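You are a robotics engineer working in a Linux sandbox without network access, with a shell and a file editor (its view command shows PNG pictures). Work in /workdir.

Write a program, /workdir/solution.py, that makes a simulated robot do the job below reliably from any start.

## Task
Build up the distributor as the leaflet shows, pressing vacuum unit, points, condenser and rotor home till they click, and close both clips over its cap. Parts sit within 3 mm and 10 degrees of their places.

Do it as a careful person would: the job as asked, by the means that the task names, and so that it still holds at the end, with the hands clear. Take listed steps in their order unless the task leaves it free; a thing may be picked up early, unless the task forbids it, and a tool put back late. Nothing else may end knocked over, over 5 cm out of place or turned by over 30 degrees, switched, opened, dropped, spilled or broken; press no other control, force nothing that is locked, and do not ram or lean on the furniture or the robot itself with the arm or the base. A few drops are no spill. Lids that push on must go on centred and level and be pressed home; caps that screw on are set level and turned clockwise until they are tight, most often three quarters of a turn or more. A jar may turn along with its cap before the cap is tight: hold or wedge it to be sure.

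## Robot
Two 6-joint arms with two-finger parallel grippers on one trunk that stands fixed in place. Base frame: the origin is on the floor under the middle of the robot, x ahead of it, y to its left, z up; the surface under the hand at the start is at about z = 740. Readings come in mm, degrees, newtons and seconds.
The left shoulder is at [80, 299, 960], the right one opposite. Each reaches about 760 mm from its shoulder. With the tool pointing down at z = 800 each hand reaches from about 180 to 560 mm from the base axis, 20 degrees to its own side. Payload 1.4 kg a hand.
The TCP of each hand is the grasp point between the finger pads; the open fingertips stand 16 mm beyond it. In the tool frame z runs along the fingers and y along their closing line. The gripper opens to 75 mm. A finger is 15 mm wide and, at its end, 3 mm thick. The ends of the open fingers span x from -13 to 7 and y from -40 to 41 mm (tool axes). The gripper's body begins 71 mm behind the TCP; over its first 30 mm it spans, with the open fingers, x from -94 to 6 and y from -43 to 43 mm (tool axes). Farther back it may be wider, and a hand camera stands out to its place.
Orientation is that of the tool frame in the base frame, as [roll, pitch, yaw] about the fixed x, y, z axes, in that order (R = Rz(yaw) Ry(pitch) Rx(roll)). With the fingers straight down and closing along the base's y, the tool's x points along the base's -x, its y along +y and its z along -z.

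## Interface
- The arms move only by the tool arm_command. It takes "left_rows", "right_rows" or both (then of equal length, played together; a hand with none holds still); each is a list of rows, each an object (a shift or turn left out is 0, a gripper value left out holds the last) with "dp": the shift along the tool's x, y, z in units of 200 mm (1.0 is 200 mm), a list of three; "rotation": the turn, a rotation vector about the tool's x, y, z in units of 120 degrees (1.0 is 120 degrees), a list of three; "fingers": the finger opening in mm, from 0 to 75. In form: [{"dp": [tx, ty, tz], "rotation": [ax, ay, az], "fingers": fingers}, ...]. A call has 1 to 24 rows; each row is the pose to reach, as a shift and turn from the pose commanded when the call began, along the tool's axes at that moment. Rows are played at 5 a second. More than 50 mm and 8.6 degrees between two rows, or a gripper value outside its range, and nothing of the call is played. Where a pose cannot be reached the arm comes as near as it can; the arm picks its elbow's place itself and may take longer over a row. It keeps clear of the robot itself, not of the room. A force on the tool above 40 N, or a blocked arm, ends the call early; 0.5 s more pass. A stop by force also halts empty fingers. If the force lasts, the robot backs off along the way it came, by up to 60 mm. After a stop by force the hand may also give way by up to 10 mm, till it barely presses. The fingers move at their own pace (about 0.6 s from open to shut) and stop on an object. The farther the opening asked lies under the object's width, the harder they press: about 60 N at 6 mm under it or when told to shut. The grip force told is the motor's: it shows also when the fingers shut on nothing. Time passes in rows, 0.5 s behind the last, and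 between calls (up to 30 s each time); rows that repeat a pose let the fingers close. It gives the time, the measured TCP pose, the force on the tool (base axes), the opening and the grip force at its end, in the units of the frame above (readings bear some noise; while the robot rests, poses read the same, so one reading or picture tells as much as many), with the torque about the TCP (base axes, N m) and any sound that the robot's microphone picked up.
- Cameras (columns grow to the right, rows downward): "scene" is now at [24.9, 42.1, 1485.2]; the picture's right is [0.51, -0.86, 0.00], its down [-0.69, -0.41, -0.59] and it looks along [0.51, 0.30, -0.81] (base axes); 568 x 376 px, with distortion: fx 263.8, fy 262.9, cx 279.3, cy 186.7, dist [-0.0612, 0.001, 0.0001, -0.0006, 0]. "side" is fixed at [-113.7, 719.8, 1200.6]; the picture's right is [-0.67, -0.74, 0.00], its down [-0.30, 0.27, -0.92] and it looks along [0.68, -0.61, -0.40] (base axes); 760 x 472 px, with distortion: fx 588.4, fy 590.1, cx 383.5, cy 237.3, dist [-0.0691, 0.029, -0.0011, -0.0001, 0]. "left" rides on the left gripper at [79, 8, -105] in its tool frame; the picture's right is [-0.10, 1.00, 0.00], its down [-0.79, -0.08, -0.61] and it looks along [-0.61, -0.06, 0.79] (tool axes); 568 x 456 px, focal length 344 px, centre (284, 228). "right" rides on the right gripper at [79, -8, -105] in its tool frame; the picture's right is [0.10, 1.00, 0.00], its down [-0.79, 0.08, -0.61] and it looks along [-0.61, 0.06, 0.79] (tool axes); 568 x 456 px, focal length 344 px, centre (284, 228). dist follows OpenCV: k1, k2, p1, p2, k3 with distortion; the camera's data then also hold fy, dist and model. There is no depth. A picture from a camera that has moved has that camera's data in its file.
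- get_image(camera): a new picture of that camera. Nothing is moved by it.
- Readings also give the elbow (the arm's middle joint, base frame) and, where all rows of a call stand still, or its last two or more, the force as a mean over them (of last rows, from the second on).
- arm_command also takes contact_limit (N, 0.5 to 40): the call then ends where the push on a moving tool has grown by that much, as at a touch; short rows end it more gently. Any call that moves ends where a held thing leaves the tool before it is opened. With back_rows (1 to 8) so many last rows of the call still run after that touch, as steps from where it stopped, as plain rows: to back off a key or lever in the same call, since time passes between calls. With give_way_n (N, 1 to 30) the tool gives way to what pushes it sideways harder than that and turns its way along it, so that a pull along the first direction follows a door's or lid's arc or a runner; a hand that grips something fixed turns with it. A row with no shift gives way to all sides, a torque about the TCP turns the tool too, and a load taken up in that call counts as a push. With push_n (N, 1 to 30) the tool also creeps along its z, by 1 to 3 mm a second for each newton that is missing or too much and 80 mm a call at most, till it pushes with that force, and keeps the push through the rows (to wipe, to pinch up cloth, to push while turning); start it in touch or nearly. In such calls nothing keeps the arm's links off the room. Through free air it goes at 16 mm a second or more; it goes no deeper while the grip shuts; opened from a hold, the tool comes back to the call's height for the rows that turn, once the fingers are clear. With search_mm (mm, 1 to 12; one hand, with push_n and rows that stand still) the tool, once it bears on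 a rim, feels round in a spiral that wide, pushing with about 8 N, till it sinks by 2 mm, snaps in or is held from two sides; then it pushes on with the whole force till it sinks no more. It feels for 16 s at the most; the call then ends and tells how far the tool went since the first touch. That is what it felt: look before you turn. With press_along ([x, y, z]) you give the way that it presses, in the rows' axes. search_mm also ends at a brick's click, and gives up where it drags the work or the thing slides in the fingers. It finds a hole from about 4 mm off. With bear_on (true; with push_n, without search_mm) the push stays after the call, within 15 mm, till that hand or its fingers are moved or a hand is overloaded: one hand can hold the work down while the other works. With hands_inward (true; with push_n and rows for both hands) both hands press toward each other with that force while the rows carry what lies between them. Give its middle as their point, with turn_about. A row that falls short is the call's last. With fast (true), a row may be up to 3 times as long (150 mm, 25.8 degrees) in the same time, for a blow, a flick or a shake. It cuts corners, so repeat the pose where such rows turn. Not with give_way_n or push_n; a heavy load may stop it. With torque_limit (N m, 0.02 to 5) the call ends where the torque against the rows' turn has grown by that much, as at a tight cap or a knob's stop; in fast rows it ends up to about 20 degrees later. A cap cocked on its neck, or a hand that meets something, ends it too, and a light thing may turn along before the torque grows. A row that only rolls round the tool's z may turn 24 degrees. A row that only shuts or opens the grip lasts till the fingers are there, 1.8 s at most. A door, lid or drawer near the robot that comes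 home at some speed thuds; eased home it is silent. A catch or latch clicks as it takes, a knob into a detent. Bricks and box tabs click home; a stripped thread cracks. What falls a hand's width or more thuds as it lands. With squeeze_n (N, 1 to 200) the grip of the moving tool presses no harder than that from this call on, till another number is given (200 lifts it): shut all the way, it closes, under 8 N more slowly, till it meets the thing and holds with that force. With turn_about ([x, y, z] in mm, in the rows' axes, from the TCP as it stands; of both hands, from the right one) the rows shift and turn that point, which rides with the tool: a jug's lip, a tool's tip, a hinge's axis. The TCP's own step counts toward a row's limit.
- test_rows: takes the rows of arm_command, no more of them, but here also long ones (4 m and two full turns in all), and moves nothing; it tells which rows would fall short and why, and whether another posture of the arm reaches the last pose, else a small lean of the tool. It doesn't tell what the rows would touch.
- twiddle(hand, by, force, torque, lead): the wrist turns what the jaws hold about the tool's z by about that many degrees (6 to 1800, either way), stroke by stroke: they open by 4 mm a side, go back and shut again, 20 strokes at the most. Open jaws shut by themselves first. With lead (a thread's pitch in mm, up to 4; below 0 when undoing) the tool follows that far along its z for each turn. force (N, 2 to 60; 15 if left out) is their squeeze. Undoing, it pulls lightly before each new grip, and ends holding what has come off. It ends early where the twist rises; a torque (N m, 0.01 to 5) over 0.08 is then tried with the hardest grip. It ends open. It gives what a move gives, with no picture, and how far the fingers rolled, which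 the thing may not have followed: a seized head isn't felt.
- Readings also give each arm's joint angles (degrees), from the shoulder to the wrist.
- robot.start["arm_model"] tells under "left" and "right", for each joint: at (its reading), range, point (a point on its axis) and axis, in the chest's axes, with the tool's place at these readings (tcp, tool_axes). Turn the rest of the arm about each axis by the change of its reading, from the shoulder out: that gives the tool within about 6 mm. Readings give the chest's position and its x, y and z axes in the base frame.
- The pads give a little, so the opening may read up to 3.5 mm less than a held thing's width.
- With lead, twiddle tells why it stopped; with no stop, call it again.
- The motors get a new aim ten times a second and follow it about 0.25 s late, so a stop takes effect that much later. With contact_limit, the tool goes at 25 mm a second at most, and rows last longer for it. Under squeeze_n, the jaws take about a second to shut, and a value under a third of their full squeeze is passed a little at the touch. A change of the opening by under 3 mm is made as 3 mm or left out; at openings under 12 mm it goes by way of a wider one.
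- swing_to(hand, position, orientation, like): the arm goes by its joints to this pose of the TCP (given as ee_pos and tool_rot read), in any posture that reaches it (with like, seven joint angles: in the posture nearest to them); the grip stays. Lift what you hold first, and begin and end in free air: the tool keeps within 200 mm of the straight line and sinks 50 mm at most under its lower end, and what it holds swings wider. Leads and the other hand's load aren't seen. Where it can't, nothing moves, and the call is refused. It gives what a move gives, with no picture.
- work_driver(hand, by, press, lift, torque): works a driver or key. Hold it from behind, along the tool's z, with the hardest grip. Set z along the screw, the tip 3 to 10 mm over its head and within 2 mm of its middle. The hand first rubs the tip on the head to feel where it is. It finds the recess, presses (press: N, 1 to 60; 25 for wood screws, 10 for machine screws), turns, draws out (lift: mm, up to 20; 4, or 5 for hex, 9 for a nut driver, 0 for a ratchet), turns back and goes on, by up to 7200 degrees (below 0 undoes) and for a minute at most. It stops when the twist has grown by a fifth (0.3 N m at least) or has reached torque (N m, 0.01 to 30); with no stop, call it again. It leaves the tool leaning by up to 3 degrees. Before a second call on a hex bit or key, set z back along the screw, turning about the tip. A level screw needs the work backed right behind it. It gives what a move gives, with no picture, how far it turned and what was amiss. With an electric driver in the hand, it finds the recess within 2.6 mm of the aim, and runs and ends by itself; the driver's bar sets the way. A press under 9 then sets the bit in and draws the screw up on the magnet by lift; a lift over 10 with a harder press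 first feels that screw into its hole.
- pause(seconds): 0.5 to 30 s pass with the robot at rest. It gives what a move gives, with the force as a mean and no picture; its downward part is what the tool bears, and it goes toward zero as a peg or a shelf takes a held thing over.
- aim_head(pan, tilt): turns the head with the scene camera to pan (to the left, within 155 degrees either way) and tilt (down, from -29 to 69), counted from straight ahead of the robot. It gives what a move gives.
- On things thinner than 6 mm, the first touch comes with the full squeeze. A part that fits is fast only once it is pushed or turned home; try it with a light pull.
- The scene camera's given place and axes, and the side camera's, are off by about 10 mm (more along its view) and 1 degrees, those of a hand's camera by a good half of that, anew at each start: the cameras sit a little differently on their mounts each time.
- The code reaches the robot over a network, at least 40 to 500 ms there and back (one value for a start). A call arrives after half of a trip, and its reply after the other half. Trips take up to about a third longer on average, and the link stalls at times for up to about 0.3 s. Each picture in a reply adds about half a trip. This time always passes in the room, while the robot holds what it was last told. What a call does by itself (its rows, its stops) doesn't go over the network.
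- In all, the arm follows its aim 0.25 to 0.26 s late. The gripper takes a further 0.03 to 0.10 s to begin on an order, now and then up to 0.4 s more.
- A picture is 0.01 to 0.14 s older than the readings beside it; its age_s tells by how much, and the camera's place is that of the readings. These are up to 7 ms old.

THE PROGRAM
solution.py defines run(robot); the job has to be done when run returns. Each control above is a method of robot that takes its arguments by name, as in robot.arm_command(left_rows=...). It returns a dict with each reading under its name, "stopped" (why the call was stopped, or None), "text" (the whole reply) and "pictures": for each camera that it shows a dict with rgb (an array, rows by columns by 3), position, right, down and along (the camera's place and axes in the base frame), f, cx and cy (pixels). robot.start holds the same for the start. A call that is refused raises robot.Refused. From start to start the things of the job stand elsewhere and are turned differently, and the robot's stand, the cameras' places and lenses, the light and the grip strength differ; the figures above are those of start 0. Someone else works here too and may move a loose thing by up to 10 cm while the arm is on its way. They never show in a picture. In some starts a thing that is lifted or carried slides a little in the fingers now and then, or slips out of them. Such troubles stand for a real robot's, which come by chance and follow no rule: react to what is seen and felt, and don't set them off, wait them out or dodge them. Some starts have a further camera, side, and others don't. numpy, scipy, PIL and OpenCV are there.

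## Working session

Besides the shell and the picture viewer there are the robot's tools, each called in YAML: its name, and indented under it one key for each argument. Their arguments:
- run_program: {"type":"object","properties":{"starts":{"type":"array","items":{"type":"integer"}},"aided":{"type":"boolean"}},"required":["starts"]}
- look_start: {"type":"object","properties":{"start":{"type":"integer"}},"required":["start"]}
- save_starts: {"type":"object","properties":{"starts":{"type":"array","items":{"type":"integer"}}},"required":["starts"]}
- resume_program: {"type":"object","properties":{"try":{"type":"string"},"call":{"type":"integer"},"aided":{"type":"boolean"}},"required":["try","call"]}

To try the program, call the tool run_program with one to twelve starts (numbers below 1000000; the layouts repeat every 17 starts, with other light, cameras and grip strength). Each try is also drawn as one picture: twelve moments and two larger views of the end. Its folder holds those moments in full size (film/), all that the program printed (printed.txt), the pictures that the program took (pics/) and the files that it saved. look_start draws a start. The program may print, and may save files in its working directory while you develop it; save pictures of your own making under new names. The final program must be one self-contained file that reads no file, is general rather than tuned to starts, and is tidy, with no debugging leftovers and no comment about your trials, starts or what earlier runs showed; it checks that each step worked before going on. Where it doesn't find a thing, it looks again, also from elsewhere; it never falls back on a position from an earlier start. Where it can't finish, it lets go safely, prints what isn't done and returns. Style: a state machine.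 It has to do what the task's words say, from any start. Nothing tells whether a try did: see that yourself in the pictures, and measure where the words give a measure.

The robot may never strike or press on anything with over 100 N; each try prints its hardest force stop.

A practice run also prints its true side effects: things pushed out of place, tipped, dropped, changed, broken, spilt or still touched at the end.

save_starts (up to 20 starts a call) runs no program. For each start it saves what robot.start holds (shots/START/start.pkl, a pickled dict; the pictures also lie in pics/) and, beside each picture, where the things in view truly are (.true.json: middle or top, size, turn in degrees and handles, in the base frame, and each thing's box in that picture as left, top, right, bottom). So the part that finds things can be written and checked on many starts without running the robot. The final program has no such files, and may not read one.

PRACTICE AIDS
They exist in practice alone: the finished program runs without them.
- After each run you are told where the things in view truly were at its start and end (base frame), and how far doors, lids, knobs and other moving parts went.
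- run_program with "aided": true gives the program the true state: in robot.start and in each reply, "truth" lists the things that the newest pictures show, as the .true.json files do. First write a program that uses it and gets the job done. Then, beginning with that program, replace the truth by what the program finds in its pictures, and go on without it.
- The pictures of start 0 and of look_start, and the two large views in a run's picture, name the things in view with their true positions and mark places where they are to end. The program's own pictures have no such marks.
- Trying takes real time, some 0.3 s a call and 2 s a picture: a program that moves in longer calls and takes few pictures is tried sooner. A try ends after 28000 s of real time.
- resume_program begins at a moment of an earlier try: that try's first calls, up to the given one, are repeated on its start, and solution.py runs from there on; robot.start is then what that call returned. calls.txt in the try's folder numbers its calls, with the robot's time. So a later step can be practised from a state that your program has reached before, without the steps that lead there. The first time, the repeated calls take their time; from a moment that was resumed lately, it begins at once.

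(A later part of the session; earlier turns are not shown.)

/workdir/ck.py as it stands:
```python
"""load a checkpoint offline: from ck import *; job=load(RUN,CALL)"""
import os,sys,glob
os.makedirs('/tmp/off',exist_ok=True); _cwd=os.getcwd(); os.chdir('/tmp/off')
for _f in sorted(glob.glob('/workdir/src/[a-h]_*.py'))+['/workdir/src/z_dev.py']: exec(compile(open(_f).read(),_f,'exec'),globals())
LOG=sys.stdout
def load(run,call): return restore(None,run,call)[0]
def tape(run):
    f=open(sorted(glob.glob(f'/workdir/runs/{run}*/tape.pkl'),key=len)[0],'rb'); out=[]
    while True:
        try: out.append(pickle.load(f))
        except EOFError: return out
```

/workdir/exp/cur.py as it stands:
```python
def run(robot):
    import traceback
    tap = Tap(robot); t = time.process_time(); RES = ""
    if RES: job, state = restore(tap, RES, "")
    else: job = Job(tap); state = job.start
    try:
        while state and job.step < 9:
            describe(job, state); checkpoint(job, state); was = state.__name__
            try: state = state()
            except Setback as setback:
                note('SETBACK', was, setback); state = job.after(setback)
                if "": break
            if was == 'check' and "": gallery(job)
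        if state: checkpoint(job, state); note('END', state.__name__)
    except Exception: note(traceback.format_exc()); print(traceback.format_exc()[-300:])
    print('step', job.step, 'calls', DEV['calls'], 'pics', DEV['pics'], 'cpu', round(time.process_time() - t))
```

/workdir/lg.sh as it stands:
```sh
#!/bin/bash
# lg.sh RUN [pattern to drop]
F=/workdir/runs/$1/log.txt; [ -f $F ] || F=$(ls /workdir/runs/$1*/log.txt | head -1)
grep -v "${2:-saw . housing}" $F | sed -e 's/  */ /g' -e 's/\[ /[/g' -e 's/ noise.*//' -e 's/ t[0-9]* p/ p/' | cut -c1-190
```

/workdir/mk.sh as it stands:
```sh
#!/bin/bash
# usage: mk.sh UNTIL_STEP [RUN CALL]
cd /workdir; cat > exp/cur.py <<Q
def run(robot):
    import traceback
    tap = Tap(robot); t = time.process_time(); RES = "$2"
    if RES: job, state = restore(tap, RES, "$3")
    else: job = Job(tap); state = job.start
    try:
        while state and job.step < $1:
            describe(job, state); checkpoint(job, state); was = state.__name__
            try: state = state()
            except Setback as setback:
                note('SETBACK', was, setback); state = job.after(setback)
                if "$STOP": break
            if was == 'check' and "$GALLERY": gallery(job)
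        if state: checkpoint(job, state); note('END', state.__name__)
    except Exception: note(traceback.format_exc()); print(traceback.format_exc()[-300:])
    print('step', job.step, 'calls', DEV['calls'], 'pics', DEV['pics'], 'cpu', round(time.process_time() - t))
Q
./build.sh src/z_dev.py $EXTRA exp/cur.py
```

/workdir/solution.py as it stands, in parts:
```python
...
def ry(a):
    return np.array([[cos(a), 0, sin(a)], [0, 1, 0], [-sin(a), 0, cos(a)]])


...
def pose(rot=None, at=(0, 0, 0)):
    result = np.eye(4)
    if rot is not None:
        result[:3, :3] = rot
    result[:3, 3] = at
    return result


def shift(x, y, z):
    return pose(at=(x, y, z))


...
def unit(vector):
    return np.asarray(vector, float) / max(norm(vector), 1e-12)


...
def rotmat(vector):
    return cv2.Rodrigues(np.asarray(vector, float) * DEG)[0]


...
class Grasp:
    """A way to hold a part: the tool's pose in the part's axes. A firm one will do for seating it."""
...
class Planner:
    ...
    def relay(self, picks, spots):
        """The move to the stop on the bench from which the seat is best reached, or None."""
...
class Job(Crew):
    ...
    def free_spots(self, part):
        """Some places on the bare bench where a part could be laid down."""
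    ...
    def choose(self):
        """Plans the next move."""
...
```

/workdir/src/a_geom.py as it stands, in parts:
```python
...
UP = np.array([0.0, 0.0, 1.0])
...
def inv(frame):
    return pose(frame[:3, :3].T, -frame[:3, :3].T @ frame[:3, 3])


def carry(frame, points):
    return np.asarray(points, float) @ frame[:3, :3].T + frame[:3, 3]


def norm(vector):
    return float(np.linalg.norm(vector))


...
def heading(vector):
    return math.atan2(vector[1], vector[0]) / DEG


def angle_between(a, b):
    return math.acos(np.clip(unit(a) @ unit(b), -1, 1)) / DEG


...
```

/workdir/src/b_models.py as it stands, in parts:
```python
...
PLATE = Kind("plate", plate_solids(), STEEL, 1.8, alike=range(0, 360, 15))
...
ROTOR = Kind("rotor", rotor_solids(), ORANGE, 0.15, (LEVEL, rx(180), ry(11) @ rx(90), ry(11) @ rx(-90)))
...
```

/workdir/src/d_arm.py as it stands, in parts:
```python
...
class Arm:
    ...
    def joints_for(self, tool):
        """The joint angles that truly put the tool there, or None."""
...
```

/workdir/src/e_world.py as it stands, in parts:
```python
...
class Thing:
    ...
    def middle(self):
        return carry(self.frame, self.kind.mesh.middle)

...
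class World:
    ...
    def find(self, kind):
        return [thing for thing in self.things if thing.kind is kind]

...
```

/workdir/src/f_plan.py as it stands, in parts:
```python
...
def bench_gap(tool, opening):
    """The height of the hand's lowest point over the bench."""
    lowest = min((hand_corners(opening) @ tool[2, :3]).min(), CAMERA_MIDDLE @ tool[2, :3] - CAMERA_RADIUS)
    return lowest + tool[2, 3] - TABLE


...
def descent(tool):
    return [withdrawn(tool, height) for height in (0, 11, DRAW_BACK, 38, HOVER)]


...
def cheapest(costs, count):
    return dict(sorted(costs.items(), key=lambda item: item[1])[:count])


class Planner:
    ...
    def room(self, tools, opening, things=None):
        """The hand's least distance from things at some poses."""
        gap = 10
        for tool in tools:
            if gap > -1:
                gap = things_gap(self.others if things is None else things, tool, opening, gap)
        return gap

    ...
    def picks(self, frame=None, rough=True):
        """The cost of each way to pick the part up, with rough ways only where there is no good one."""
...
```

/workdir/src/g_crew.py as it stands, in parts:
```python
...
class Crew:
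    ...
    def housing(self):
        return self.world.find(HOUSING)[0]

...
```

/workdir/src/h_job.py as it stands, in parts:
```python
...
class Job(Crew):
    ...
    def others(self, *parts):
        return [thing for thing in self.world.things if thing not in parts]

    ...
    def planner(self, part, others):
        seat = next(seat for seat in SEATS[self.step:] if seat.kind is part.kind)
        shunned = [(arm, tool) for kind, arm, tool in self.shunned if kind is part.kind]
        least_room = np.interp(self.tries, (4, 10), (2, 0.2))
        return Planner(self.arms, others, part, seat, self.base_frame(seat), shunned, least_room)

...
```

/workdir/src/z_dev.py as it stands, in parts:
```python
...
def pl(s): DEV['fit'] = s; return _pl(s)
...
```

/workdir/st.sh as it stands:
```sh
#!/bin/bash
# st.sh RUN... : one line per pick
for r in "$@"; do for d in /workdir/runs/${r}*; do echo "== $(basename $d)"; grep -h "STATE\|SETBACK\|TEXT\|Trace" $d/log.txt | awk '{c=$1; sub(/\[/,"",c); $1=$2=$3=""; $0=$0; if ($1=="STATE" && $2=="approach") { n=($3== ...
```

```bash
cd /workdir && sed -n 60,140p runs/073_start247/calls.txt | cut -c1-150; ./mk.sh 9
```

```text
60 193.1 s arm_command
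61 195.0 s arm_command
62 195.5 s get_image
63 201.0 s arm_command
64 201.5 s get_image
65 204.5 s arm_command
66 204.9 s get_image
67 207.6 s arm_command
68 209.4 s arm_command
69 211.0 s arm_command
70 212.7 s arm_command
71 215.7 s arm_command
72 221.1 s arm_command
73 221.5 s get_image
74 224.4 s arm_command
75 230.0 s arm_command
76 234.0 s arm_command
77 238.0 s arm_command
78 241.9 s arm_command
79 245.9 s arm_command
80 248.2 s arm_command
81 250.2 s arm_command
82 252.8 s arm_command
83 254.8 s arm_command
84 261.4 s arm_command
85 262.7 s swing_to
86 268.5 s arm_command
87 270.9 s arm_command
88 273.1 s arm_command
89 273.5 s get_image
90 279.2 s arm_command
91 279.6 s get_image
92 282.5 s arm_command
93 284.2 s arm_command
94 286.2 s arm_command
95 288.2 s arm_command
96 290.4 s arm_command
97 292.4 s arm_command
98 295.6 s arm_command
99 297.7 s arm_command
100 298.2 s get_image
101 301.8 s arm_command
102 302.2 s get_image
103 305.8 s arm_command
104 308.4 s arm_command
105 310.2 s arm_command
106 313.4 s arm_command
107 317.9 s arm_command
108 318.4 s get_image
109 333.2 s arm_command
110 333.7 s get_image
111 347.6 s arm_command
112 348.1 s get_image
113 364.7 s arm_command
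114 365.9 s swing_to
115 370.7 s arm_command
116 371.2 s get_image
117 384.8 s arm_command
118 385.2 s get_image
119 400.8 s arm_command
120 402.0 s swing_to
121 407.8 s arm_command
122 408.3 s get_image
123 422.2 s arm_command
124 422.7 s get_image
125 438.2 s arm_command
126 438.7 s get_image
127 456.2 s arm_command
128 457.4 s swing_to
129 462.1 s arm_command
130 462.6 s get_image
131 476.7 s arm_command
132 477.2 s get_image
133 492.8 s arm_command
134 493.3 s get_image
135 497.7 s arm_command
136 498.1 s get_image
137 505.1 s arm_command
```

run_program:
  starts: [247,243]

```text
start 247: the program ran to its end; ended at 1342 s after 521 calls; force stops 0; side effects: none; picture: runs/074_start247/film.png
truly, at the start (base frame, mm): breaker plate middle [618.0, 75.0, 749.0], turned -171.0 degrees; distributor shaft middle [496.0, 262.0, 787.0], turned 164.0 degrees; advance weight middle [290.0, 121.0, 744.0], turned -87.0 degrees; advance weight middle [338.0, -113.0, 744.0], turned -5.0 degrees; distributor cap middle [377.0, 27.0, 790.0], turned -80.0 degrees; vacuum unit middle [326.0, 190.0, 763.0], turned -101.0 degrees; breaker points middle [644.0, 190.0, 747.0], turned 119.0 degrees; condenser middle [412.0, 211.0, 748.0], turned 140.0 degrees; rotor middle [511.0, -217.0, 749.0], turned -53.0 degrees; left spring clip middle [513.0, 207.0, 812.0], turned to 75.0 degrees (shut 0.0, open 75.0); right spring clip middle [513.0, 44.0, 812.0], turned to 75.0 degrees (shut 0.0, open 75.0)
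truly, at the end (base frame, mm): breaker plate middle [509.0, 125.0, 823.0], turned -91.0 degrees; distributor shaft middle [513.0, 125.0, 821.0], turned -93.0 degrees; advance weight middle [503.0, 139.0, 851.0], turned 88.0 degrees; advance weight middle [523.0, 111.0, 850.0], turned -90.0 degrees; distributor cap middle [377.0, 27.0, 790.0], turned -80.0 degrees; vacuum unit middle [451.0, 125.0, 794.0], turned -90.0 degrees; breaker points middle [514.0, 151.0, 826.0], turned -92.0 degrees; condenser middle [512.0, 99.0, 826.0], turned -92.0 degrees; rotor middle [513.0, 116.0, 867.0], turned -90.0 degrees; left spring clip middle [513.0, 207.0, 812.0], turned to 75.0 degrees (shut 0.0, open 75.0); right spring clip middle [513.0, 44.0, 812.0], turned to 75.0 degrees (shut 0.0, open 75.0); distributor leaflet middle [777.0, 125.0, 873.0], turned -90.0 degrees; brass thrust washer middle [398.0, -485.0, 744.0], turned -90.0 degrees; zinc anode middle [398.0, -560.0, 747.0], turned -90.0 degrees; new propeller middle [523.0, -550.0, 757.0], turned -90.0 degrees
truly, parts that move: left spring clip turns from 0 (shut) to 75 (open) degrees: 75 at the start, 75 to 75 on the way, 75 at the end; right spring clip turns from 0 (shut) to 75 (open) degrees: 75 at the start, 75 to 75 on the way, 75 at the end; green gift box inner wall turns from 90 (shut) to 0 (open) degrees: -0 at the start, -0 to -0 on the way, -0 at the end
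Setback: the condenser is not between the fingers
step 9 calls 521 pics 110 cpu 108

start 243: the program ran to its end; ended at 1010 s after 443 calls; force stops 0; side effects: none; picture: runs/074_start243/film.png
truly, at the start (base frame, mm): breaker plate middle [452.0, 23.0, 749.0], turned 99.0 degrees; distributor shaft middle [502.0, 331.0, 762.0], turned 47.0 degrees; advance weight middle [311.0, 51.0, 744.0], turned -68.0 degrees; advance weight middle [465.0, -100.0, 744.0], turned -167.0 degrees; distributor cap middle [611.0, -120.0, 790.0], turned 76.0 degrees; vacuum unit middle [349.0, 314.0, 763.0], turned -86.0 degrees; breaker points middle [419.0, 244.0, 747.0], turned 126.0 degrees; condenser middle [407.0, 453.0, 748.0], turned 147.0 degrees; rotor middle [619.0, 120.0, 749.0], turned -78.0 degrees; left spring clip middle [513.0, 256.0, 812.0], turned to 75.0 degrees (shut 0.0, open 75.0); right spring clip middle [513.0, 94.0, 812.0], turned to 75.0 degrees (shut 0.0, open 75.0)
truly, at the end (base frame, mm): breaker plate middle [509.0, 175.0, 823.0], turned -89.0 degrees; distributor shaft middle [513.0, 175.0, 821.0], turned 93.0 degrees; advance weight middle [502.0, 187.0, 851.0], turned 93.0 degrees; advance weight middle [525.0, 162.0, 850.0], turned -87.0 degrees; distributor cap middle [611.0, -120.0, 790.0], turned 76.0 degrees; vacuum unit middle [451.0, 175.0, 794.0], turned -90.0 degrees; breaker points middle [513.0, 201.0, 826.0], turned -90.0 degrees; condenser middle [513.0, 149.0, 826.0], turned -90.0 degrees; rotor middle [513.0, 166.0, 867.0], turned -89.0 degrees; left spring clip middle [513.0, 256.0, 812.0], turned to 75.0 degrees (shut 0.0, open 75.0); right spring clip middle [513.0, 94.0, 812.0],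 turned to 75.0 degrees (shut 0.0, open 75.0); distributor leaflet middle [777.0, 175.0, 873.0], turned -90.0 degrees; brass thrust washer middle [398.0, -435.0, 744.0], turned -90.0 degrees; zinc anode middle [398.0, -510.0, 747.0], turned -90.0 degrees; new propeller middle [523.0, -500.0, 757.0], turned -90.0 degrees
truly, parts that move: left spring clip turns from 0 (shut) to 75 (open) degrees: 75 at the start, 75 to 75 on the way, 75 at the end; right spring clip turns from 0 (shut) to 75 (open) degrees: 75 at the start, 75 to 75 on the way, 75 at the end; green gift box inner wall turns from 90 (shut) to 0 (open) degrees: -0 at the start, -0 to -0 on the way, -0 at the end
Setback: the fingers did not close on the rotor as they should
step 9 calls 443 pics 95 cpu 108
```

```bash
cd /workdir && ./st.sh 074 | cut -c1-260; ./lg.sh 074_start247 | grep -n "STATE approach plate" | head; ./lg.sh 074_start243 | grep -n -i "rotor" | head -40
```

```text
== 074_start243
start 
38 rotor l 28/-28:<50:  the fingers did not close on the rotor as they should> 
52 rotor l 28/-28:
54 rotor l 32/32:
58 rotor l 28/-28:set_down 
80 vacuum l 19/18:insert press * 
116 plate l 10/10:insert bed_in 
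151 points l 18/18:THUD set_down 
172 points l 27/-39:set_down 
192 points l 0/0:insert press * 
226 condenser l 0/0:insert press * 
260 shaft l 45/-20:
264 shaft l 45/-20:insert bed_in 
297 shaft l 10/10:insert bed_in 
326 weight l 10/10:insert bed_in 
356 weight r 0/0:set_down 
376 weight l 20/20:insert bed_in 
411 rotor l -10/-10:insert press * 
== 074_start247
start 
29 vacuum l 0/0:set_down 
49 vacuum l 24/24:
51 vacuum l 24/24:insert press * 
84 plate r 50/50:set_down 
107 plate l 0/0:insert bed_in 
155 points l 45/45:set_down 
176 points l 0/0:set_down 
195 points l 27/-39:set_down 
213 points l 0/0:insert press * 
244 condenser l 9/9:<250:  the condenser is not between the fingers> 
252 condenser l 9/9:
254 condenser l -27/-27:set_down 
274 condenser l 9/9:insert press * 
304 shaft l -10/-10:insert bed_in 
337 shaft l 10/10:insert bed_in 
366 weight l 0/0:insert bed_in 
395 weight r 0/0:set_down 
419 weight l 20/20:insert bed_in 
452 rotor r 10/10:set_down 
474 rotor l 10/10:insert press * 
75:[84 p21] STATE approach plate right tilt 50/50 w23.2 cost 17.4 final False firm False shoved False from [620.72 73.85 748.92] to [347.43 264.92 740.43]
94:[107 p25] STATE approach plate left tilt 0/0 w23.2 cost 0.3 final True firm True shoved False from [346.86 268.88 749. ] to [516.51 123.26 814. ]
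8:[25 p10] saw l rotor 0.55 0.85 1.00 at [634.04 122.91 748.96] miss [0.01 0. 0.19 0.01 -0.04 -0. ]
15:[38 p13] STATE approach rotor left tilt 28/-28 w24 cost 14.6 final False firm False shoved False from [634.05 122.93 748.96] to [360.29 230.31 740.45]
16:[42 p14] saw l rotor 0.59 0.71 1.00 at [633.91 122.15 748.95] miss [0. 0. 0.08 0.01 -0.02 0. ]
19:[44 p15] saw l rotor 0.61 0.75 1.00 at [634.06 122.11 748.94] miss [0.14 0.01 -0.28 -0.02 -0.02 0.13]
25:[50 p15] SETBACK grip the fingers did not close on the rotor as they should
29:[52 p15] STATE approach rotor left tilt 28/-28 w24 cost 16.6 final False firm False shoved False from [634.06 122.11 748.94] to [360.34 230.3 740.45]
30:[54 p16] saw l rotor 0.61 0.74 1.00 at [647.33 122.31 748.96] miss [0.01 0.01 0.73 0.05 -0.05 0. ]
32:[54 p16] STATE approach rotor left tilt 32/32 w6 cost 3.9 final False firm True shoved True from [647.33 122.31 748.96] to [626.42 98.45 740.01]
33:[58 p17] saw l rotor 0.60 0.62 1.00 at [650.31 121.75 748.96] miss [0.01 -0.01 0.14 -0.08 -0.06 -0. ]
35:[58 p17] STATE approach rotor left tilt 28/-28 w24 cost 20.5 final False firm False shoved False from [650.31 121.75 748.96] to [354.78 212.65 740.45]
36:[62 p18] saw l rotor 0.60 0.75 1.00 at [646.3 122.56 748.96] miss [0.01 -0. 0.17 -0.03 -0.05 0. ]
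39:[64 p19] saw l rotor 0.62 0.79 1.00 at [646.5 123.28 748.95] miss [-1.08 0.31 -0.37 -0.01 -0.01 0.2 ]
46:[73 p20] held rotor 0.60 0.69 0.99 vs prior [0. -0. 0. 0. 0. 0.] open 23.4
48:[73 p20] STATE set_down rotor left tilt -18/-18 w24 cost 2.4 final False firm False shoved False from [646.5 123.28 748.95] to [354.7 212.68 740.45]
49:[76 p21] held rotor 0.61 0.62 0.99 vs prior [-0.15 -0.14 0.59 -0.68 -0.54 -0.06] open 23.4
444:[411 p89] STATE approach rotor left tilt -10/-10 w24 cost 0.2 final True firm True shoved False from [357.62 221.46 748.95] to [528.04 178.25 858.14]
445:[415 p90] saw l rotor 0.62 0.57 1.00 at [357.11 220.73 748.98] miss [-0.01 0. 0.37 0. 0.07 0. ]
448:[417 p91] saw l rotor 0.62 0.61 1.00 at [357.22 221.16 749.03] miss [0.75 0.03 0.41 0.01 0.06 0.29]
452:[423 p92] held rotor 0.63 0.71 0.99 vs prior [-0.56 -0.03 -0.71 -0.13 -0.17 -0.53] open 23.0
454:[423 p92] STATE line_up rotor left tilt -10/-10 w24 cost 0.1 final True firm True shoved False from [357.22 221.16 749.03] to [528.03 178.26 858.14]
455:[426 p93] held rotor 0.64 0.71 0.99 vs prior [-0.24 0.08 -0.92 0.49 -0.23 -0.87] open 23.0
460:[428 p94] held rotor 0.63 0.64 0.99 vs prior [-0.2 0.08 -1.03 0.42 -0.18 -0.8 ] open 23.0
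470:[434 p95] held rotor 0.65 0.72 0.99 vs prior [-0.2 0.07 -1.11 0.37 -0.35 -0.86] open 23.0
```

```bash
cd /workdir && cat rp.py | head -60; ls runs/073_start247/pics | grep png | tr '\n' ' '; cat runs/073_start247/pics/089_*.json | head -c 600
```

```text
"""replay the survey of a taped run through the present code, up to the first placing of the leaflet"""
from ck import *
os.chdir('/workdir')
class Done(Exception): pass
class Replay:
    Refused=type('Refused',(Exception,),{})
    def __init__(s,T): s.T=T; s.i=0; s.start=T[0][2]
    def __getattr__(s,name):
        def f(**k):
            s.i+=1; n,_,r=s.T[s.i]; assert n==name,(s.i,n,name); return r
        return f
import ck
ck.LOG=open('/dev/null','w'); ck.shot=lambda *a,**k:None
def first_views(run):
    job=Job(Replay(tape(run))); got=[]; keep=World.place_leaflet
    def stop(_,views): got.extend(views); raise Done
    World.place_leaflet=stop
    try: job.survey()
    except Done: pass
    finally: World.place_leaflet=keep
    return job,got
def leaf(job):
    F=inv(job.housing.frame)@job.world.find(LEAFLET)[0].frame; return (round(F[0,3]),round(F[1,3]),round(heading(F[:,0]),1))
def draw(job,views,cands,name,n=6):
    tiles=[]
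    for v in views[:n]:
        im=np.ascontiguousarray(v.picture.raw[:,:,::-1]).copy()
        for (x,y,t),c in zip(cands,[(0,0,255),(0,200,0),(255,0,0),(255,0,255)]):
            F=job.housing.frame@pose(rz(t),(x,y,0))@pose(ry(27))
            pts=np.vstack([np.linspace(a,b,30) for a,b in [((0,-210,297),(0,-210,0)),((0,-210,0),(0,210,0)),((0,210,0),(0,210,297))]])
            q=carry(inv(v.camera)@F,pts); u=v.picture.project(q[q[:,2]>20])
            for p in u: cv2.circle(im,tuple(p.astype(int).tolist()),3,c,-1)
        tiles.append(cv2.resize(im,(426,342)))
    cv2.imwrite(name,np.vstack([np.hstack(tiles[i:i+3]) for i in range(0,len(tiles),3)]))
if __name__=='__main__':
    job,views=first_views('072_start226'); job.world.place_leaflet(views); print(leaf(job),len(views))
    draw(job,[views[i] for i in (0,3,5,6,7,8)],[leaf(job),(214,15,5),(182,90,-9)],'chk_a.png')
000_left.png 000_right.png 000_scene.png 000_side.png 006_left.png 009_left.png 013_left.png 016_left.png 019_left.png 025_right.png 028_right.png 032_right.png 035_right.png 040_left.png 044_left.png 046_left.png 058_left.png 060_left.png 068_left.png 070_left.png 081_left.png 083_left.png 086_left.png 094_left.png 113_right.png 116_right.png 126_right.png 128_right.png 135_right.png 138_right.png 140_right.png 145_left.png 148_left.png 153_right.png 155_right.png 158_right.png 163_left.png 165_left.png 168_left.png 170_left.png cat: 'runs/073_start247/pics/089_*.json': No such file or directory
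```

```bash
cd /workdir && ls -la --time-style=full-iso runs/073_start2{26,47}/printed.txt runs/074_start2{43,47}/printed.txt sol_073.py | cut -c30-120; python3 - <<'P'
import cv2,numpy as np
d='runs/073_start247/pics/'
ims=[cv2.resize(cv2.imread(d+n+'.png'),(426,342)) for n in ['113_right','116_right','126_right','128_right','135_right','138_right']]
cv2.imwrite('chk_a.png',np.vstack([np.hstack(ims[:3]),np.hstack(ims[3:])]))
P
cat src/d_arm.py
```

```text
02 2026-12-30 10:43:03.730005582 +0000 runs/073_start226/printed.txt
22 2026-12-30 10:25:15.406583228 +0000 runs/073_start247/printed.txt
96 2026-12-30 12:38:23.618875191 +0000 runs/074_start243/printed.txt
84 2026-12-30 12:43:45.883793576 +0000 runs/074_start247/printed.txt
23 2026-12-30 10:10:41.265115002 +0000 sol_073.py
# ----------------------------------------------------------------------------------------------
# The arms: kinematics, and moves that allow for soft joints with friction
# ----------------------------------------------------------------------------------------------

JOINT_LOW = np.array([-148, -88, 22, -88, 2, -118.0])
JOINT_HIGH = np.array([173, 118, 175, 88, 178, 118.0])
STIFFNESS = np.array([80, 80, 80, 10, 10, 10]) * DEG
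FRICTION = np.array([0.32, 0.7, 0.32, 0.27, 0.35, 0.3])
BACKLASH = 0.1
FOREARM, FOREARM_ANGLE = math.hypot(245, 60), heading((245, 60))

# An arm's errors: the shift of its foot, its joints' zeros, their sag per metre of lever, and the
# step from the wrist's nominal tool to the fingers.
ERRORS_MEAN = np.array([0] * 9 + [0, 1.5, 0.3, 4.5, 4.5, 0] + [-1.9, 0, -1.8, 0, 0, 0])
ERRORS_SPREAD = np.array([9, 9, 6] + [1.5, 1.5, 1.5, 2.5, 2, 2] + [0.01, 0.8, 0.8, 2.5, 3, 0.01]
                         + [1, 1, 1.5, 0.2, 0.2, 0.2])


class Setback(Exception):
    """A step did not go as planned."""


def link_frames(side, joints):
    """The frames of the six joints and of the tool."""
    frames = [pose(rz(-side * joints[0]), (60, 300 * side, 960))]
    for link in ((ry(joints[1]), (20, 0, 0)), (ry(joints[2] - 90), (0, 0, 264)), (ry(joints[3] - 90), (245, 0, 60)),
                 (rx(side * (joints[4] - 90)), (0, 0, -74)), (rz(side * joints[5]),), (DOWN, (-44, 0, -166.3))):
        frames.append(frames[-1] @ pose(*link))
    return np.array(frames)


def joint_axes(side, frames):
    return frames[range(6), :3, [2, 1, 1, 1, 0, 2]] * np.array([-side, 1, 1, 1, side, side])[:, None]


def joint_slopes(side, frames, frame):
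    """The step that a frame on the hand takes, in its own axes, per degree of each joint."""
    axes = joint_axes(side, frames)
    shifts = np.cross(axes, frame[:3, 3] - frames[:6, :3, 3]) * DEG
    return np.hstack([shifts @ frame[:3, :3], axes @ frame[:3, :3]]).T


def levers(side, joints):
    """The lever of the hand's weight about each joint, in metres."""
    frames = link_frames(side, joints)
    reach, axes = carry(frames[6], (-34, 0, -100)) - frames[:6, :3, 3], joint_axes(side, frames)
    return (reach[:, 0] * axes[:, 1] - reach[:, 1] * axes[:, 0]) / 1000


def nominal_joints(side, tool):
    """The joint angles for a tool pose, or None where it is out of reach."""
    wrist = carry(tool, (-44, 0, -166.3)) - (60, 300 * side, 960)
    turn = rz(-heading(wrist)) @ tool[:3, :3] @ DOWN
    pitch, roll = heading((turn[2, 2], turn[0, 2])), -math.asin(min(max(turn[1, 2], -1), 1)) / DEG
    out, up = math.hypot(*wrist[:2]) - 20 + 74 * sin(pitch), wrist[2] + 74 * cos(pitch)
    straight = (out ** 2 + up ** 2 - 264 ** 2 - FOREARM ** 2) / (2 * 264 * FOREARM)
    if abs(straight) > 1:
        return None
    bend = math.acos(straight) / DEG
    shoulder = heading((up, out)) - heading((264 + FOREARM * straight, FOREARM * sin(bend)))
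    elbow = bend + FOREARM_ANGLE
    return np.array([-side * heading(wrist), shoulder, elbow, wrap(pitch - shoulder - elbow + 180),
                     90 + side * roll, side * heading((turn[1, 1], turn[1, 0]))])


def joint_room(joints):
    """How many degrees the joint nearest to its limit has left."""
    return -1.0 if joints is None else float(np.minimum(joints - JOINT_LOW, JOINT_HIGH - joints).min())


def nominal_mount(side):
    along = unit([-0.6092, -0.0597 * side, 0.7907])
    down = unit(np.cross(along, [-0.0975 * side, 0.9952, 0]))
    return pose(np.array([np.cross(down, along), down, along]).T, (79.3, 7.7 * side, -104.8))


class Link:
    """The line to the robot: keeps the newest readings and counts the clicks heard, less the pops."""

    def __init__(self, robot):
        self.robot, self.readings, self.clicks = robot, robot.start, 0

    def call(self, control, **arguments):
        try:
            self.readings = getattr(self.robot, control)(**arguments)
        except self.robot.Refused as refusal:
            raise Setback(f"{control} was refused: {refusal}") from None
        return self.listen(self.readings)

    def listen(self, reply):
        heard = str(reply.get("heard"))
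        self.clicks += heard.count("snap") + heard.count("click") - heard.count("pop")
        return reply

    def picture(self, camera):
        return Picture(self.listen(self.robot.get_image(camera=camera))["pictures"][camera])


class Arm:
    """One arm. Joint angles are those that it reads; poses are the true ones, as far as known."""

    def __init__(self, link, name):
        self.link, self.name, self.side = link, name, 1 if name == "left" else -1
        self.foot = np.array([60, 300 * self.side, TABLE])
        self.errors = ERRORS_MEAN.copy()
        self.mount = nominal_mount(self.side)
        self.lead, self.drift, self.slack = np.array([FRICTION, -FRICTION]), np.zeros(6), np.zeros(6)
        self.aim, self.aim_known = self.joints, False
        self.load, self.tweak, self.barred = None, np.eye(4), []

    def reading(self, key):
        return self.link.readings[f"{self.name}_{key}"]

    @property
    def joints(self):
        turn = Rotation.from_euler("xyz", self.reading("tool_rot"), degrees=True).as_matrix()
        joints = np.delete(self.reading("joint angles"), 2)
        frames = link_frames(self.side, joints)
        slopes = joint_slopes(self.side, frames, frames[6])
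        miss = step_between(frames[6], pose(turn, self.reading("ee_pos")))
        trust = slopes.T * [0.2, 0.2, 0.2, 1, 1, 1]
        return joints + np.linalg.solve(trust @ slopes + np.eye(6), trust @ miss) + self.slack

    @property
    def opening(self):
        return self.reading("opening")

    @property
    def tool(self):
        return self.tool_at(self.joints) @ self.tweak

    def true_frames(self, joints):
        frames = link_frames(self.side, joints + self.errors[3:9] + self.errors[9:15] * levers(self.side, joints))
        frames[:, :3, 3] += self.errors[:3]
        frames[6] = frames[6] @ step_pose(self.errors[15:])
        return frames

    def tool_at(self, joints):
        return self.true_frames(joints)[6]

    def camera_slopes(self, joints):
        """The camera's pose, and the step that it takes for each of the arm's errors."""
        frames = self.true_frames(joints)
        camera = frames[6] @ self.mount
        slopes = joint_slopes(self.side, frames, camera)
        return camera, np.hstack([np.vstack([camera[:3, :3].T, np.zeros((3, 3))]), slopes,
                                  slopes * levers(self.side, joints), adjoint(inv(self.mount))])

    def joints_for(self, tool):
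        """The joint angles that truly put the tool there, or None."""
        bare = shift(*-self.errors[:3]) @ tool @ inv(step_pose(self.errors[15:]))
        joints = nominal_joints(self.side, bare)
        if joints is None:
            return None
        joints -= self.errors[3:9]
        return joints - self.errors[9:15] * levers(self.side, joints)

    def reach(self, tool):
        joints = self.joints_for(tool @ inv(self.tweak))
        if joint_room(joints) < 0:
            raise Setback(f"the {self.name} arm cannot reach a pose")
        return joints

    def strain(self, force, point, joints=None):
        """How far the joints must be aimed beyond their places to press with a force at a point."""
        slopes = joint_slopes(self.side, self.true_frames(self.joints if joints is None else joints), pose(at=point))
        return slopes[:3].T @ force / (1000 * DEG * STIFFNESS)

    def burden(self):
        """The strain that carries the load."""
        if self.load is None:
            return np.zeros(6)
        return self.strain(self.load.kind.weight * UP, carry(self.tool, self.load.middle))

    def play(self, aims, fingers=None, **options):
        """Aims the joints at these angles in turn, five a second."""
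        steps, last, self.drift = [], self.aim, np.zeros(6)
        for aim in aims:
            aim = np.clip(aim, JOINT_LOW - [0, 0, 4, 0, 0, 0], JOINT_HIGH)
            way = step_between(link_frames(self.side, last)[6], link_frames(self.side, aim)[6])
            count = math.ceil(max(norm(way[:3]) / 44, norm(way[3:]) / 8, 0.5))
            steps += list(np.linspace(last, aim, count + 1)[1:])
            last = aim
        self.take_up_slack(steps)
        for first in range(0, len(steps), 24):
            start = link_frames(self.side, self.aim)[6]
            ways = [step_between(start, link_frames(self.side, aim)[6]) for aim in steps[first:first + 24]]
            rows = [{"dp": (way[:3] / 200).tolist(), "rotation": (way[3:] / 120).tolist()} for way in ways]
            if fingers is not None:
                rows[0]["fingers"] = float(fingers)
            reply = self.link.call("arm_command", **{f"{self.name}_rows": rows}, **options)
            self.aim = steps[first + len(rows) - 1]
            if reply["stopped"] or "out of reach" in reply["text"]:
                self.aim, self.aim_known = self.joints, False
                self.barred += [self.aim] * ("would meet" in reply["text"])
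                raise Setback(f"the {self.name} arm was stopped: {reply['stopped'] or 'out of reach'}")

    def take_up_slack(self, aims):
        """Follows the backlash of the first joint, the one that no weight holds to one side."""
        link, drag = self.joints[0], FRICTION[0] - BACKLASH
        motor = link - self.slack[0]
        for aim in aims:
            motor = np.clip(motor, aim[0] - drag, aim[0] + drag)
            link = np.clip(link, motor - BACKLASH, motor + BACKLASH)
        self.slack[0] = link - motor

    def swing(self, joints):
        """Goes to these joint angles through free air, which also makes the aim known."""
        tool = link_frames(self.side, joints)[6]
        angles = Rotation.from_matrix(tool[:3, :3]).as_euler("xyz", degrees=True)
        self.take_up_slack([joints])
        reply = self.link.call("swing_to", hand=self.name, position=tool[:3, 3].tolist(),
                               orientation=angles.tolist(), like=np.insert(joints, 2, 0).tolist())
        self.aim_known = not reply["stopped"]
        self.aim = joints if self.aim_known else self.joints

    def set_fingers(self, opening, **options):
        self.play([self.aim] * 4, fingers=min(max(opening, 0), 75), **options)

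    def line(self, goal, pace):
        """Joint angles along a straight line to a tool pose, at so many millimetres a row."""
        start = self.tool
        way = step_between(start, goal)
        count = math.ceil(max(norm(way[:3]), 3 * norm(way[3:]), 0.01) / pace)
        return [self.reach(blend(start, goal, k / count)) for k in range(1, count + 1)]

    def follow(self, path, load=0, free=True):
        """Goes along joint angles, aiming each joint ahead by as much as friction holds it back."""
        start, strain = self.joints, self.burden() + load
        lag = self.aim - start - self.burden()
        leads = np.where(self.drift == [[1], [-1]], lag, self.lead)
        lead, ways, place, aims = np.clip(lag, leads[1], leads[0]), np.zeros(6), start, []
        for index, joints in enumerate(path):
            ahead = path[min(index + 3, len(path) - 1)] - place
            ways = np.where(np.abs(ahead) > 0.06, np.sign(ahead), ways)
            lead = np.select([ways > 0, ways < 0], leads, lead)
            if not aims:
                rows = math.ceil(np.abs(start + lead + strain - self.aim).max() / 0.4)
                aims += list(np.linspace(self.aim, start + lead + strain, min(rows, 6) + 1)[1:])
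            aims.append(joints + lead + strain)
            place = joints
        self.play(aims)
        if free:
            lag = self.aim - self.joints - strain
            self.drift = ways * (ways * (self.joints - start) > 0.1) * (np.abs(lag) < FRICTION + 1)
            self.lead += 0.2 * (self.drift == [[1], [-1]]) * (lag - self.lead)

    def bear(self, stages, point):
        """Eases the aim from stage to stage, each of them joint angles and a force to press with at a point."""
        aims = [self.aim]
        for joints, force in stages:
            strain = self.strain(force, point)
            aim = joints + strain + np.clip(2 * strain, self.lead[1], self.lead[0]) + self.burden()
            aims += list(np.linspace(aims[-1], aim, min(math.ceil(np.abs(aim - aims[-1]).max() / 0.8), 6) + 2)[1:])
        self.play(aims[1:])

    def go(self, corners):
        """Goes briskly from one set of joint angles to the next, and slows down toward the last."""
        path, self.drift = [self.joints], np.zeros(6)
        for corner in corners:
            way = step_between(self.tool_at(path[-1]), self.tool_at(corner))
            count = math.ceil(max(norm(way[:3]) / 28, norm(way[3:]) / 6.5, np.abs(corner - path[-1]).max() / 6) - 0.02)
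            path += list(np.linspace(path[-1], corner, count + 1)[1:])
        if len(path) > 1:
            path[-1:] = [path[-2] + share * (path[-1] - path[-2]) for share in (0.6, 0.85, 1)]
            try:
                self.follow(path[1:], free=False)
            except Setback as setback:
                if "force" in str(setback) or "blocked" in str(setback):
                    ahead = path[np.abs(np.array(path) - self.joints).max(axis=1).argmin():]
                    self.barred.append(ahead[:3][-1])
                raise

    def glide(self, goal, pace=1.5, free=True):
        """Goes straight to a pose. Free means that nothing ought to touch the hand on its way."""
        self.follow(self.line(goal, pace), free=free)
        if free and self.miss(goal) > 15:
            raise Setback(f"the {self.name} hand is held up")

    def miss(self, goal):
        return norm(carry(self.tool - goal, (0, 0, 10)))

    def settle(self, goal, tolerance):
        """Glides to a pose, and again while the readings show the fingertips too far from it."""
        for _ in range(4):
            self.glide(goal)
            if self.miss(goal) < tolerance:
                break
```

View /workdir/chk_a.png

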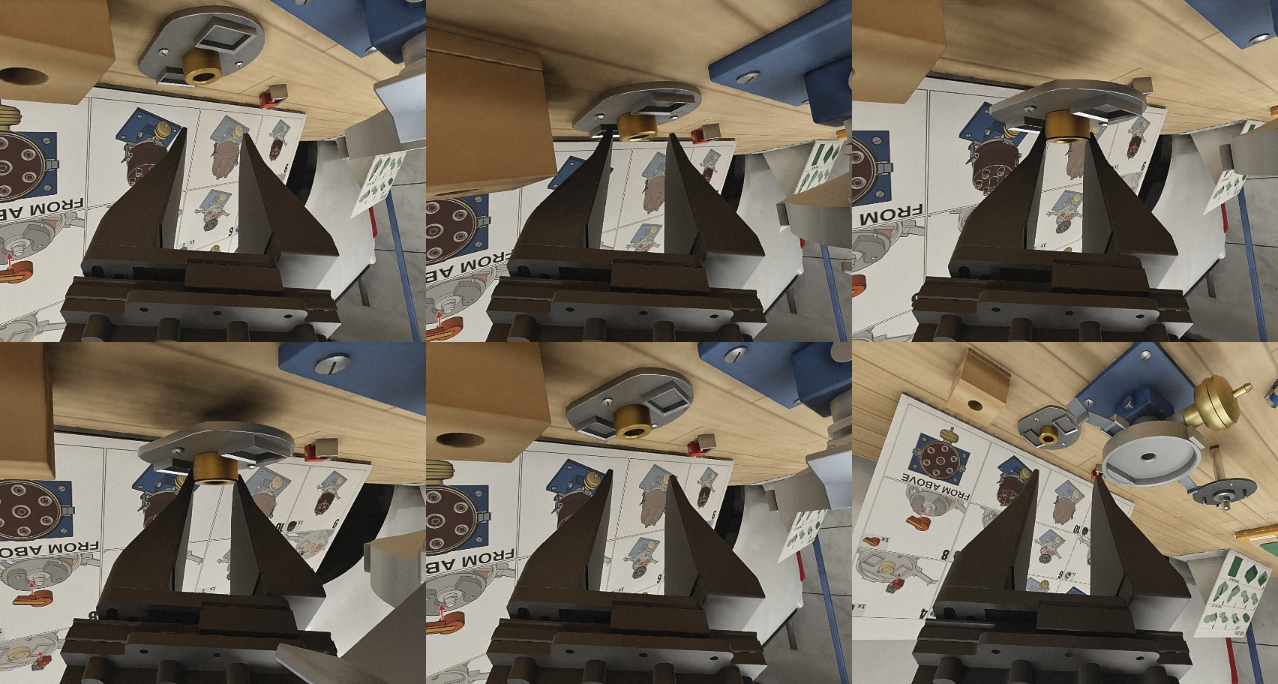

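```bash
cd /workdir && cat > t70.py <<'P'
from ck import *
import glob,os
def desc(arm,g,frame,part,pl):
    t=frame@g.tool; J=arm.joints_for(t)
    x,y,z=carry(inv(g.tool),part.kind.cloud).T
    sq=carry(inv(g.square),part.kind.cloud)[:,1]
    bite=max([d for d in np.arange(0,12,.5) if (m:=(z<16-d)&(np.abs(x-2.5)<6)&(np.abs(y)<g.opening/2)).any() and np.ptp(sq[m])>g.width-1.5],default=-1)
    return f"{arm.name[0]} w{g.width} tot{angle_between(t[:3,2],-UP):.0f} lean{math.degrees(math.asin(t[2,1])):.0f} elbow{J[2]:.0f} j6 {J[5]:.0f} room{pl.room(descent(t),g.opening):.1f} bench{bench_gap(t,g.opening):.1f} bite{bite}"
if __name__=='__main__':
  for run,call,kind in (('074_start247',84,PLATE),('074_start243',38,ROTOR),('074_start243',54,ROTOR)):
    job=load(run,call); part=job.world.find(kind)[0]; pl=job.planner(part,job.others(part)); pl.least_room=0.2; P=pl.picks()
    print(run,call,len(P),part.middle,heading(part.frame[:,0]),'H',job.housing.frame[:3,3],[ (t.kind.name[:4],t.middle[:2].round()) for t in job.others(part) if norm((t.middle-part.middle)[:2])<170])
    for (a,g),c in cheapest(P,12).items(): print(f'   {c:.1f}',desc(a,g,part.frame,part,pl))
P
python3 t70.py; ls -d runs/*_start{5,22,107,124,209,226,243,9,26,111,128,213,230,247}/ck 2>/dev/null | tr '\n' ' '
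```

```text
074_start247 84 4 [620.72  73.85 748.92] -81.71491877252606 H [516.3  123.23 740.  ] [('hous', array([516., 123.])), ('clip', array([517., 202.])), ('clip', array([516.,  44.])), ('bloc', array([605., -26.])), ('poin', array([647., 187.])), ('leaf', array([755., 122.]))]
   9.3 r w23.2 tot50 lean14 elbow42 j6 4 room4.7 bench2.5 bite6.5
   10.1 r w23.2 tot50 lean14 elbow41 j6 4 room3.6 bench1.2 bite8.5
   13.8 l w23.2 tot30 lean28 elbow32 j6 -44 room4.3 bench1.1 bite2.5
   18.6 l w23.2 tot30 lean28 elbow27 j6 -67 room1.5 bench1.0 bite2.5
074_start243 38 6 [634.05 122.93 748.96] -76.8243987216974 H [527.88 177.48 739.99] [('hous', array([528., 177.])), ('clip', array([529.,  99.])), ('bloc', array([618.,  28.])), ('leaf', array([766., 183.]))]
   7.6 l w24 tot28 lean28 elbow36 j6 -55 room9.2 bench1.0 bite1.5
   8.2 l w24 tot28 lean28 elbow38 j6 -55 room7.9 bench1.0 bite1.0
   12.6 l w24 tot30 lean28 elbow27 j6 -62 room7.0 bench1.0 bite0.5
   12.8 l w24 tot30 lean28 elbow49 j6 -49 room1.7 bench1.0 bite1.5
   13.0 l w24 tot30 lean28 elbow50 j6 -49 room2.1 bench1.0 bite1.5
   14.1 l w24 tot23 lean21 elbow29 j6 -48 room2.5 bench1.0 bite4.5
074_start243 54 1 [647.33 122.31 748.96] -78.04465218553563 H [527.88 177.48 739.99] [('hous', array([528., 177.])), ('clip', array([529.,  99.])), ('bloc', array([618.,  28.])), ('leaf', array([766., 183.]))]
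   16.9 l w24 tot28 lean28 elbow43 j6 -67 room0.4 bench1.0 bite1.5
runs/035_start5/ck runs/036_start9/ck runs/040_start9/ck runs/041_start22/ck runs/041_start26/ck runs/050_start107/ck runs/050_start111/ck runs/054_start124/ck runs/055_start124/ck runs/055_start128/ck runs/062_start213/ck runs/072_start226/ck runs/074_start243/ck runs/074_start247/ck 
```

```bash
cd /workdir && cp sol_073.py solution.py && rm -rf src_bak11 && cp -r src src_bak11 && cat > t71.py <<'P'
from ck import *
job=load('074_start247',84); job.choose(); m=job.move; part=m.part; job.world.things.remove(part); g=m.grasp; arm=m.arm
lying=inv(g.tool); middle,across=carry(lying,g.middle),lying[:3,:3]@(g.square.tool if hasattr(g.square,'tool') else g.square)[:3,1]
sq=rotmat(unit(np.cross(across,(0,1,0)))*angle_between(across,(0,1,0))); held=pose(sq,middle*[1,0,1])@shift(*-middle)@lying
pl=job.planner(part,job.world.things); spots=job.free_spots(part)
for d in (-4,-2,0,2,4,6):
    h=pose(ry(d),middle)@shift(*-middle)@held; G=Grasp(inv(h),g.middle,g.width,g.play,firm=False); t=part.frame@G.tool
    r=pl.relay({(arm,G):0},spots); print(d,round(angle_between(t[:3,2],-UP),1),round(bench_gap(t,G.opening),1),r and round(r.cost,1))
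P
python3 t71.py; grep -n "square" src/*.py
```

```text
-4 44.0 6.7 2.1
-2 46.0 6.7 2.7
0 48.0 6.6 3.8
2 50.0 5.5 4.0
4 52.0 0.3 4.1
6 54.0 -4.9 None
src/e_world.py:100:        """Improves the arms' errors and the places of the things by least squares."""
src/f_plan.py:153:        self.opening, self.square = width + 2 * play, tool
src/f_plan.py:167:                grasp.square = self.tool
src/h_job.py:226:        """Shuts the fingers on the part, which lies at this frame in the tool's axes and is squared by them."""
src/h_job.py:231:        middle, across = carry(lying, grasp.middle), lying[:3, :3] @ grasp.square[:3, 1]
```

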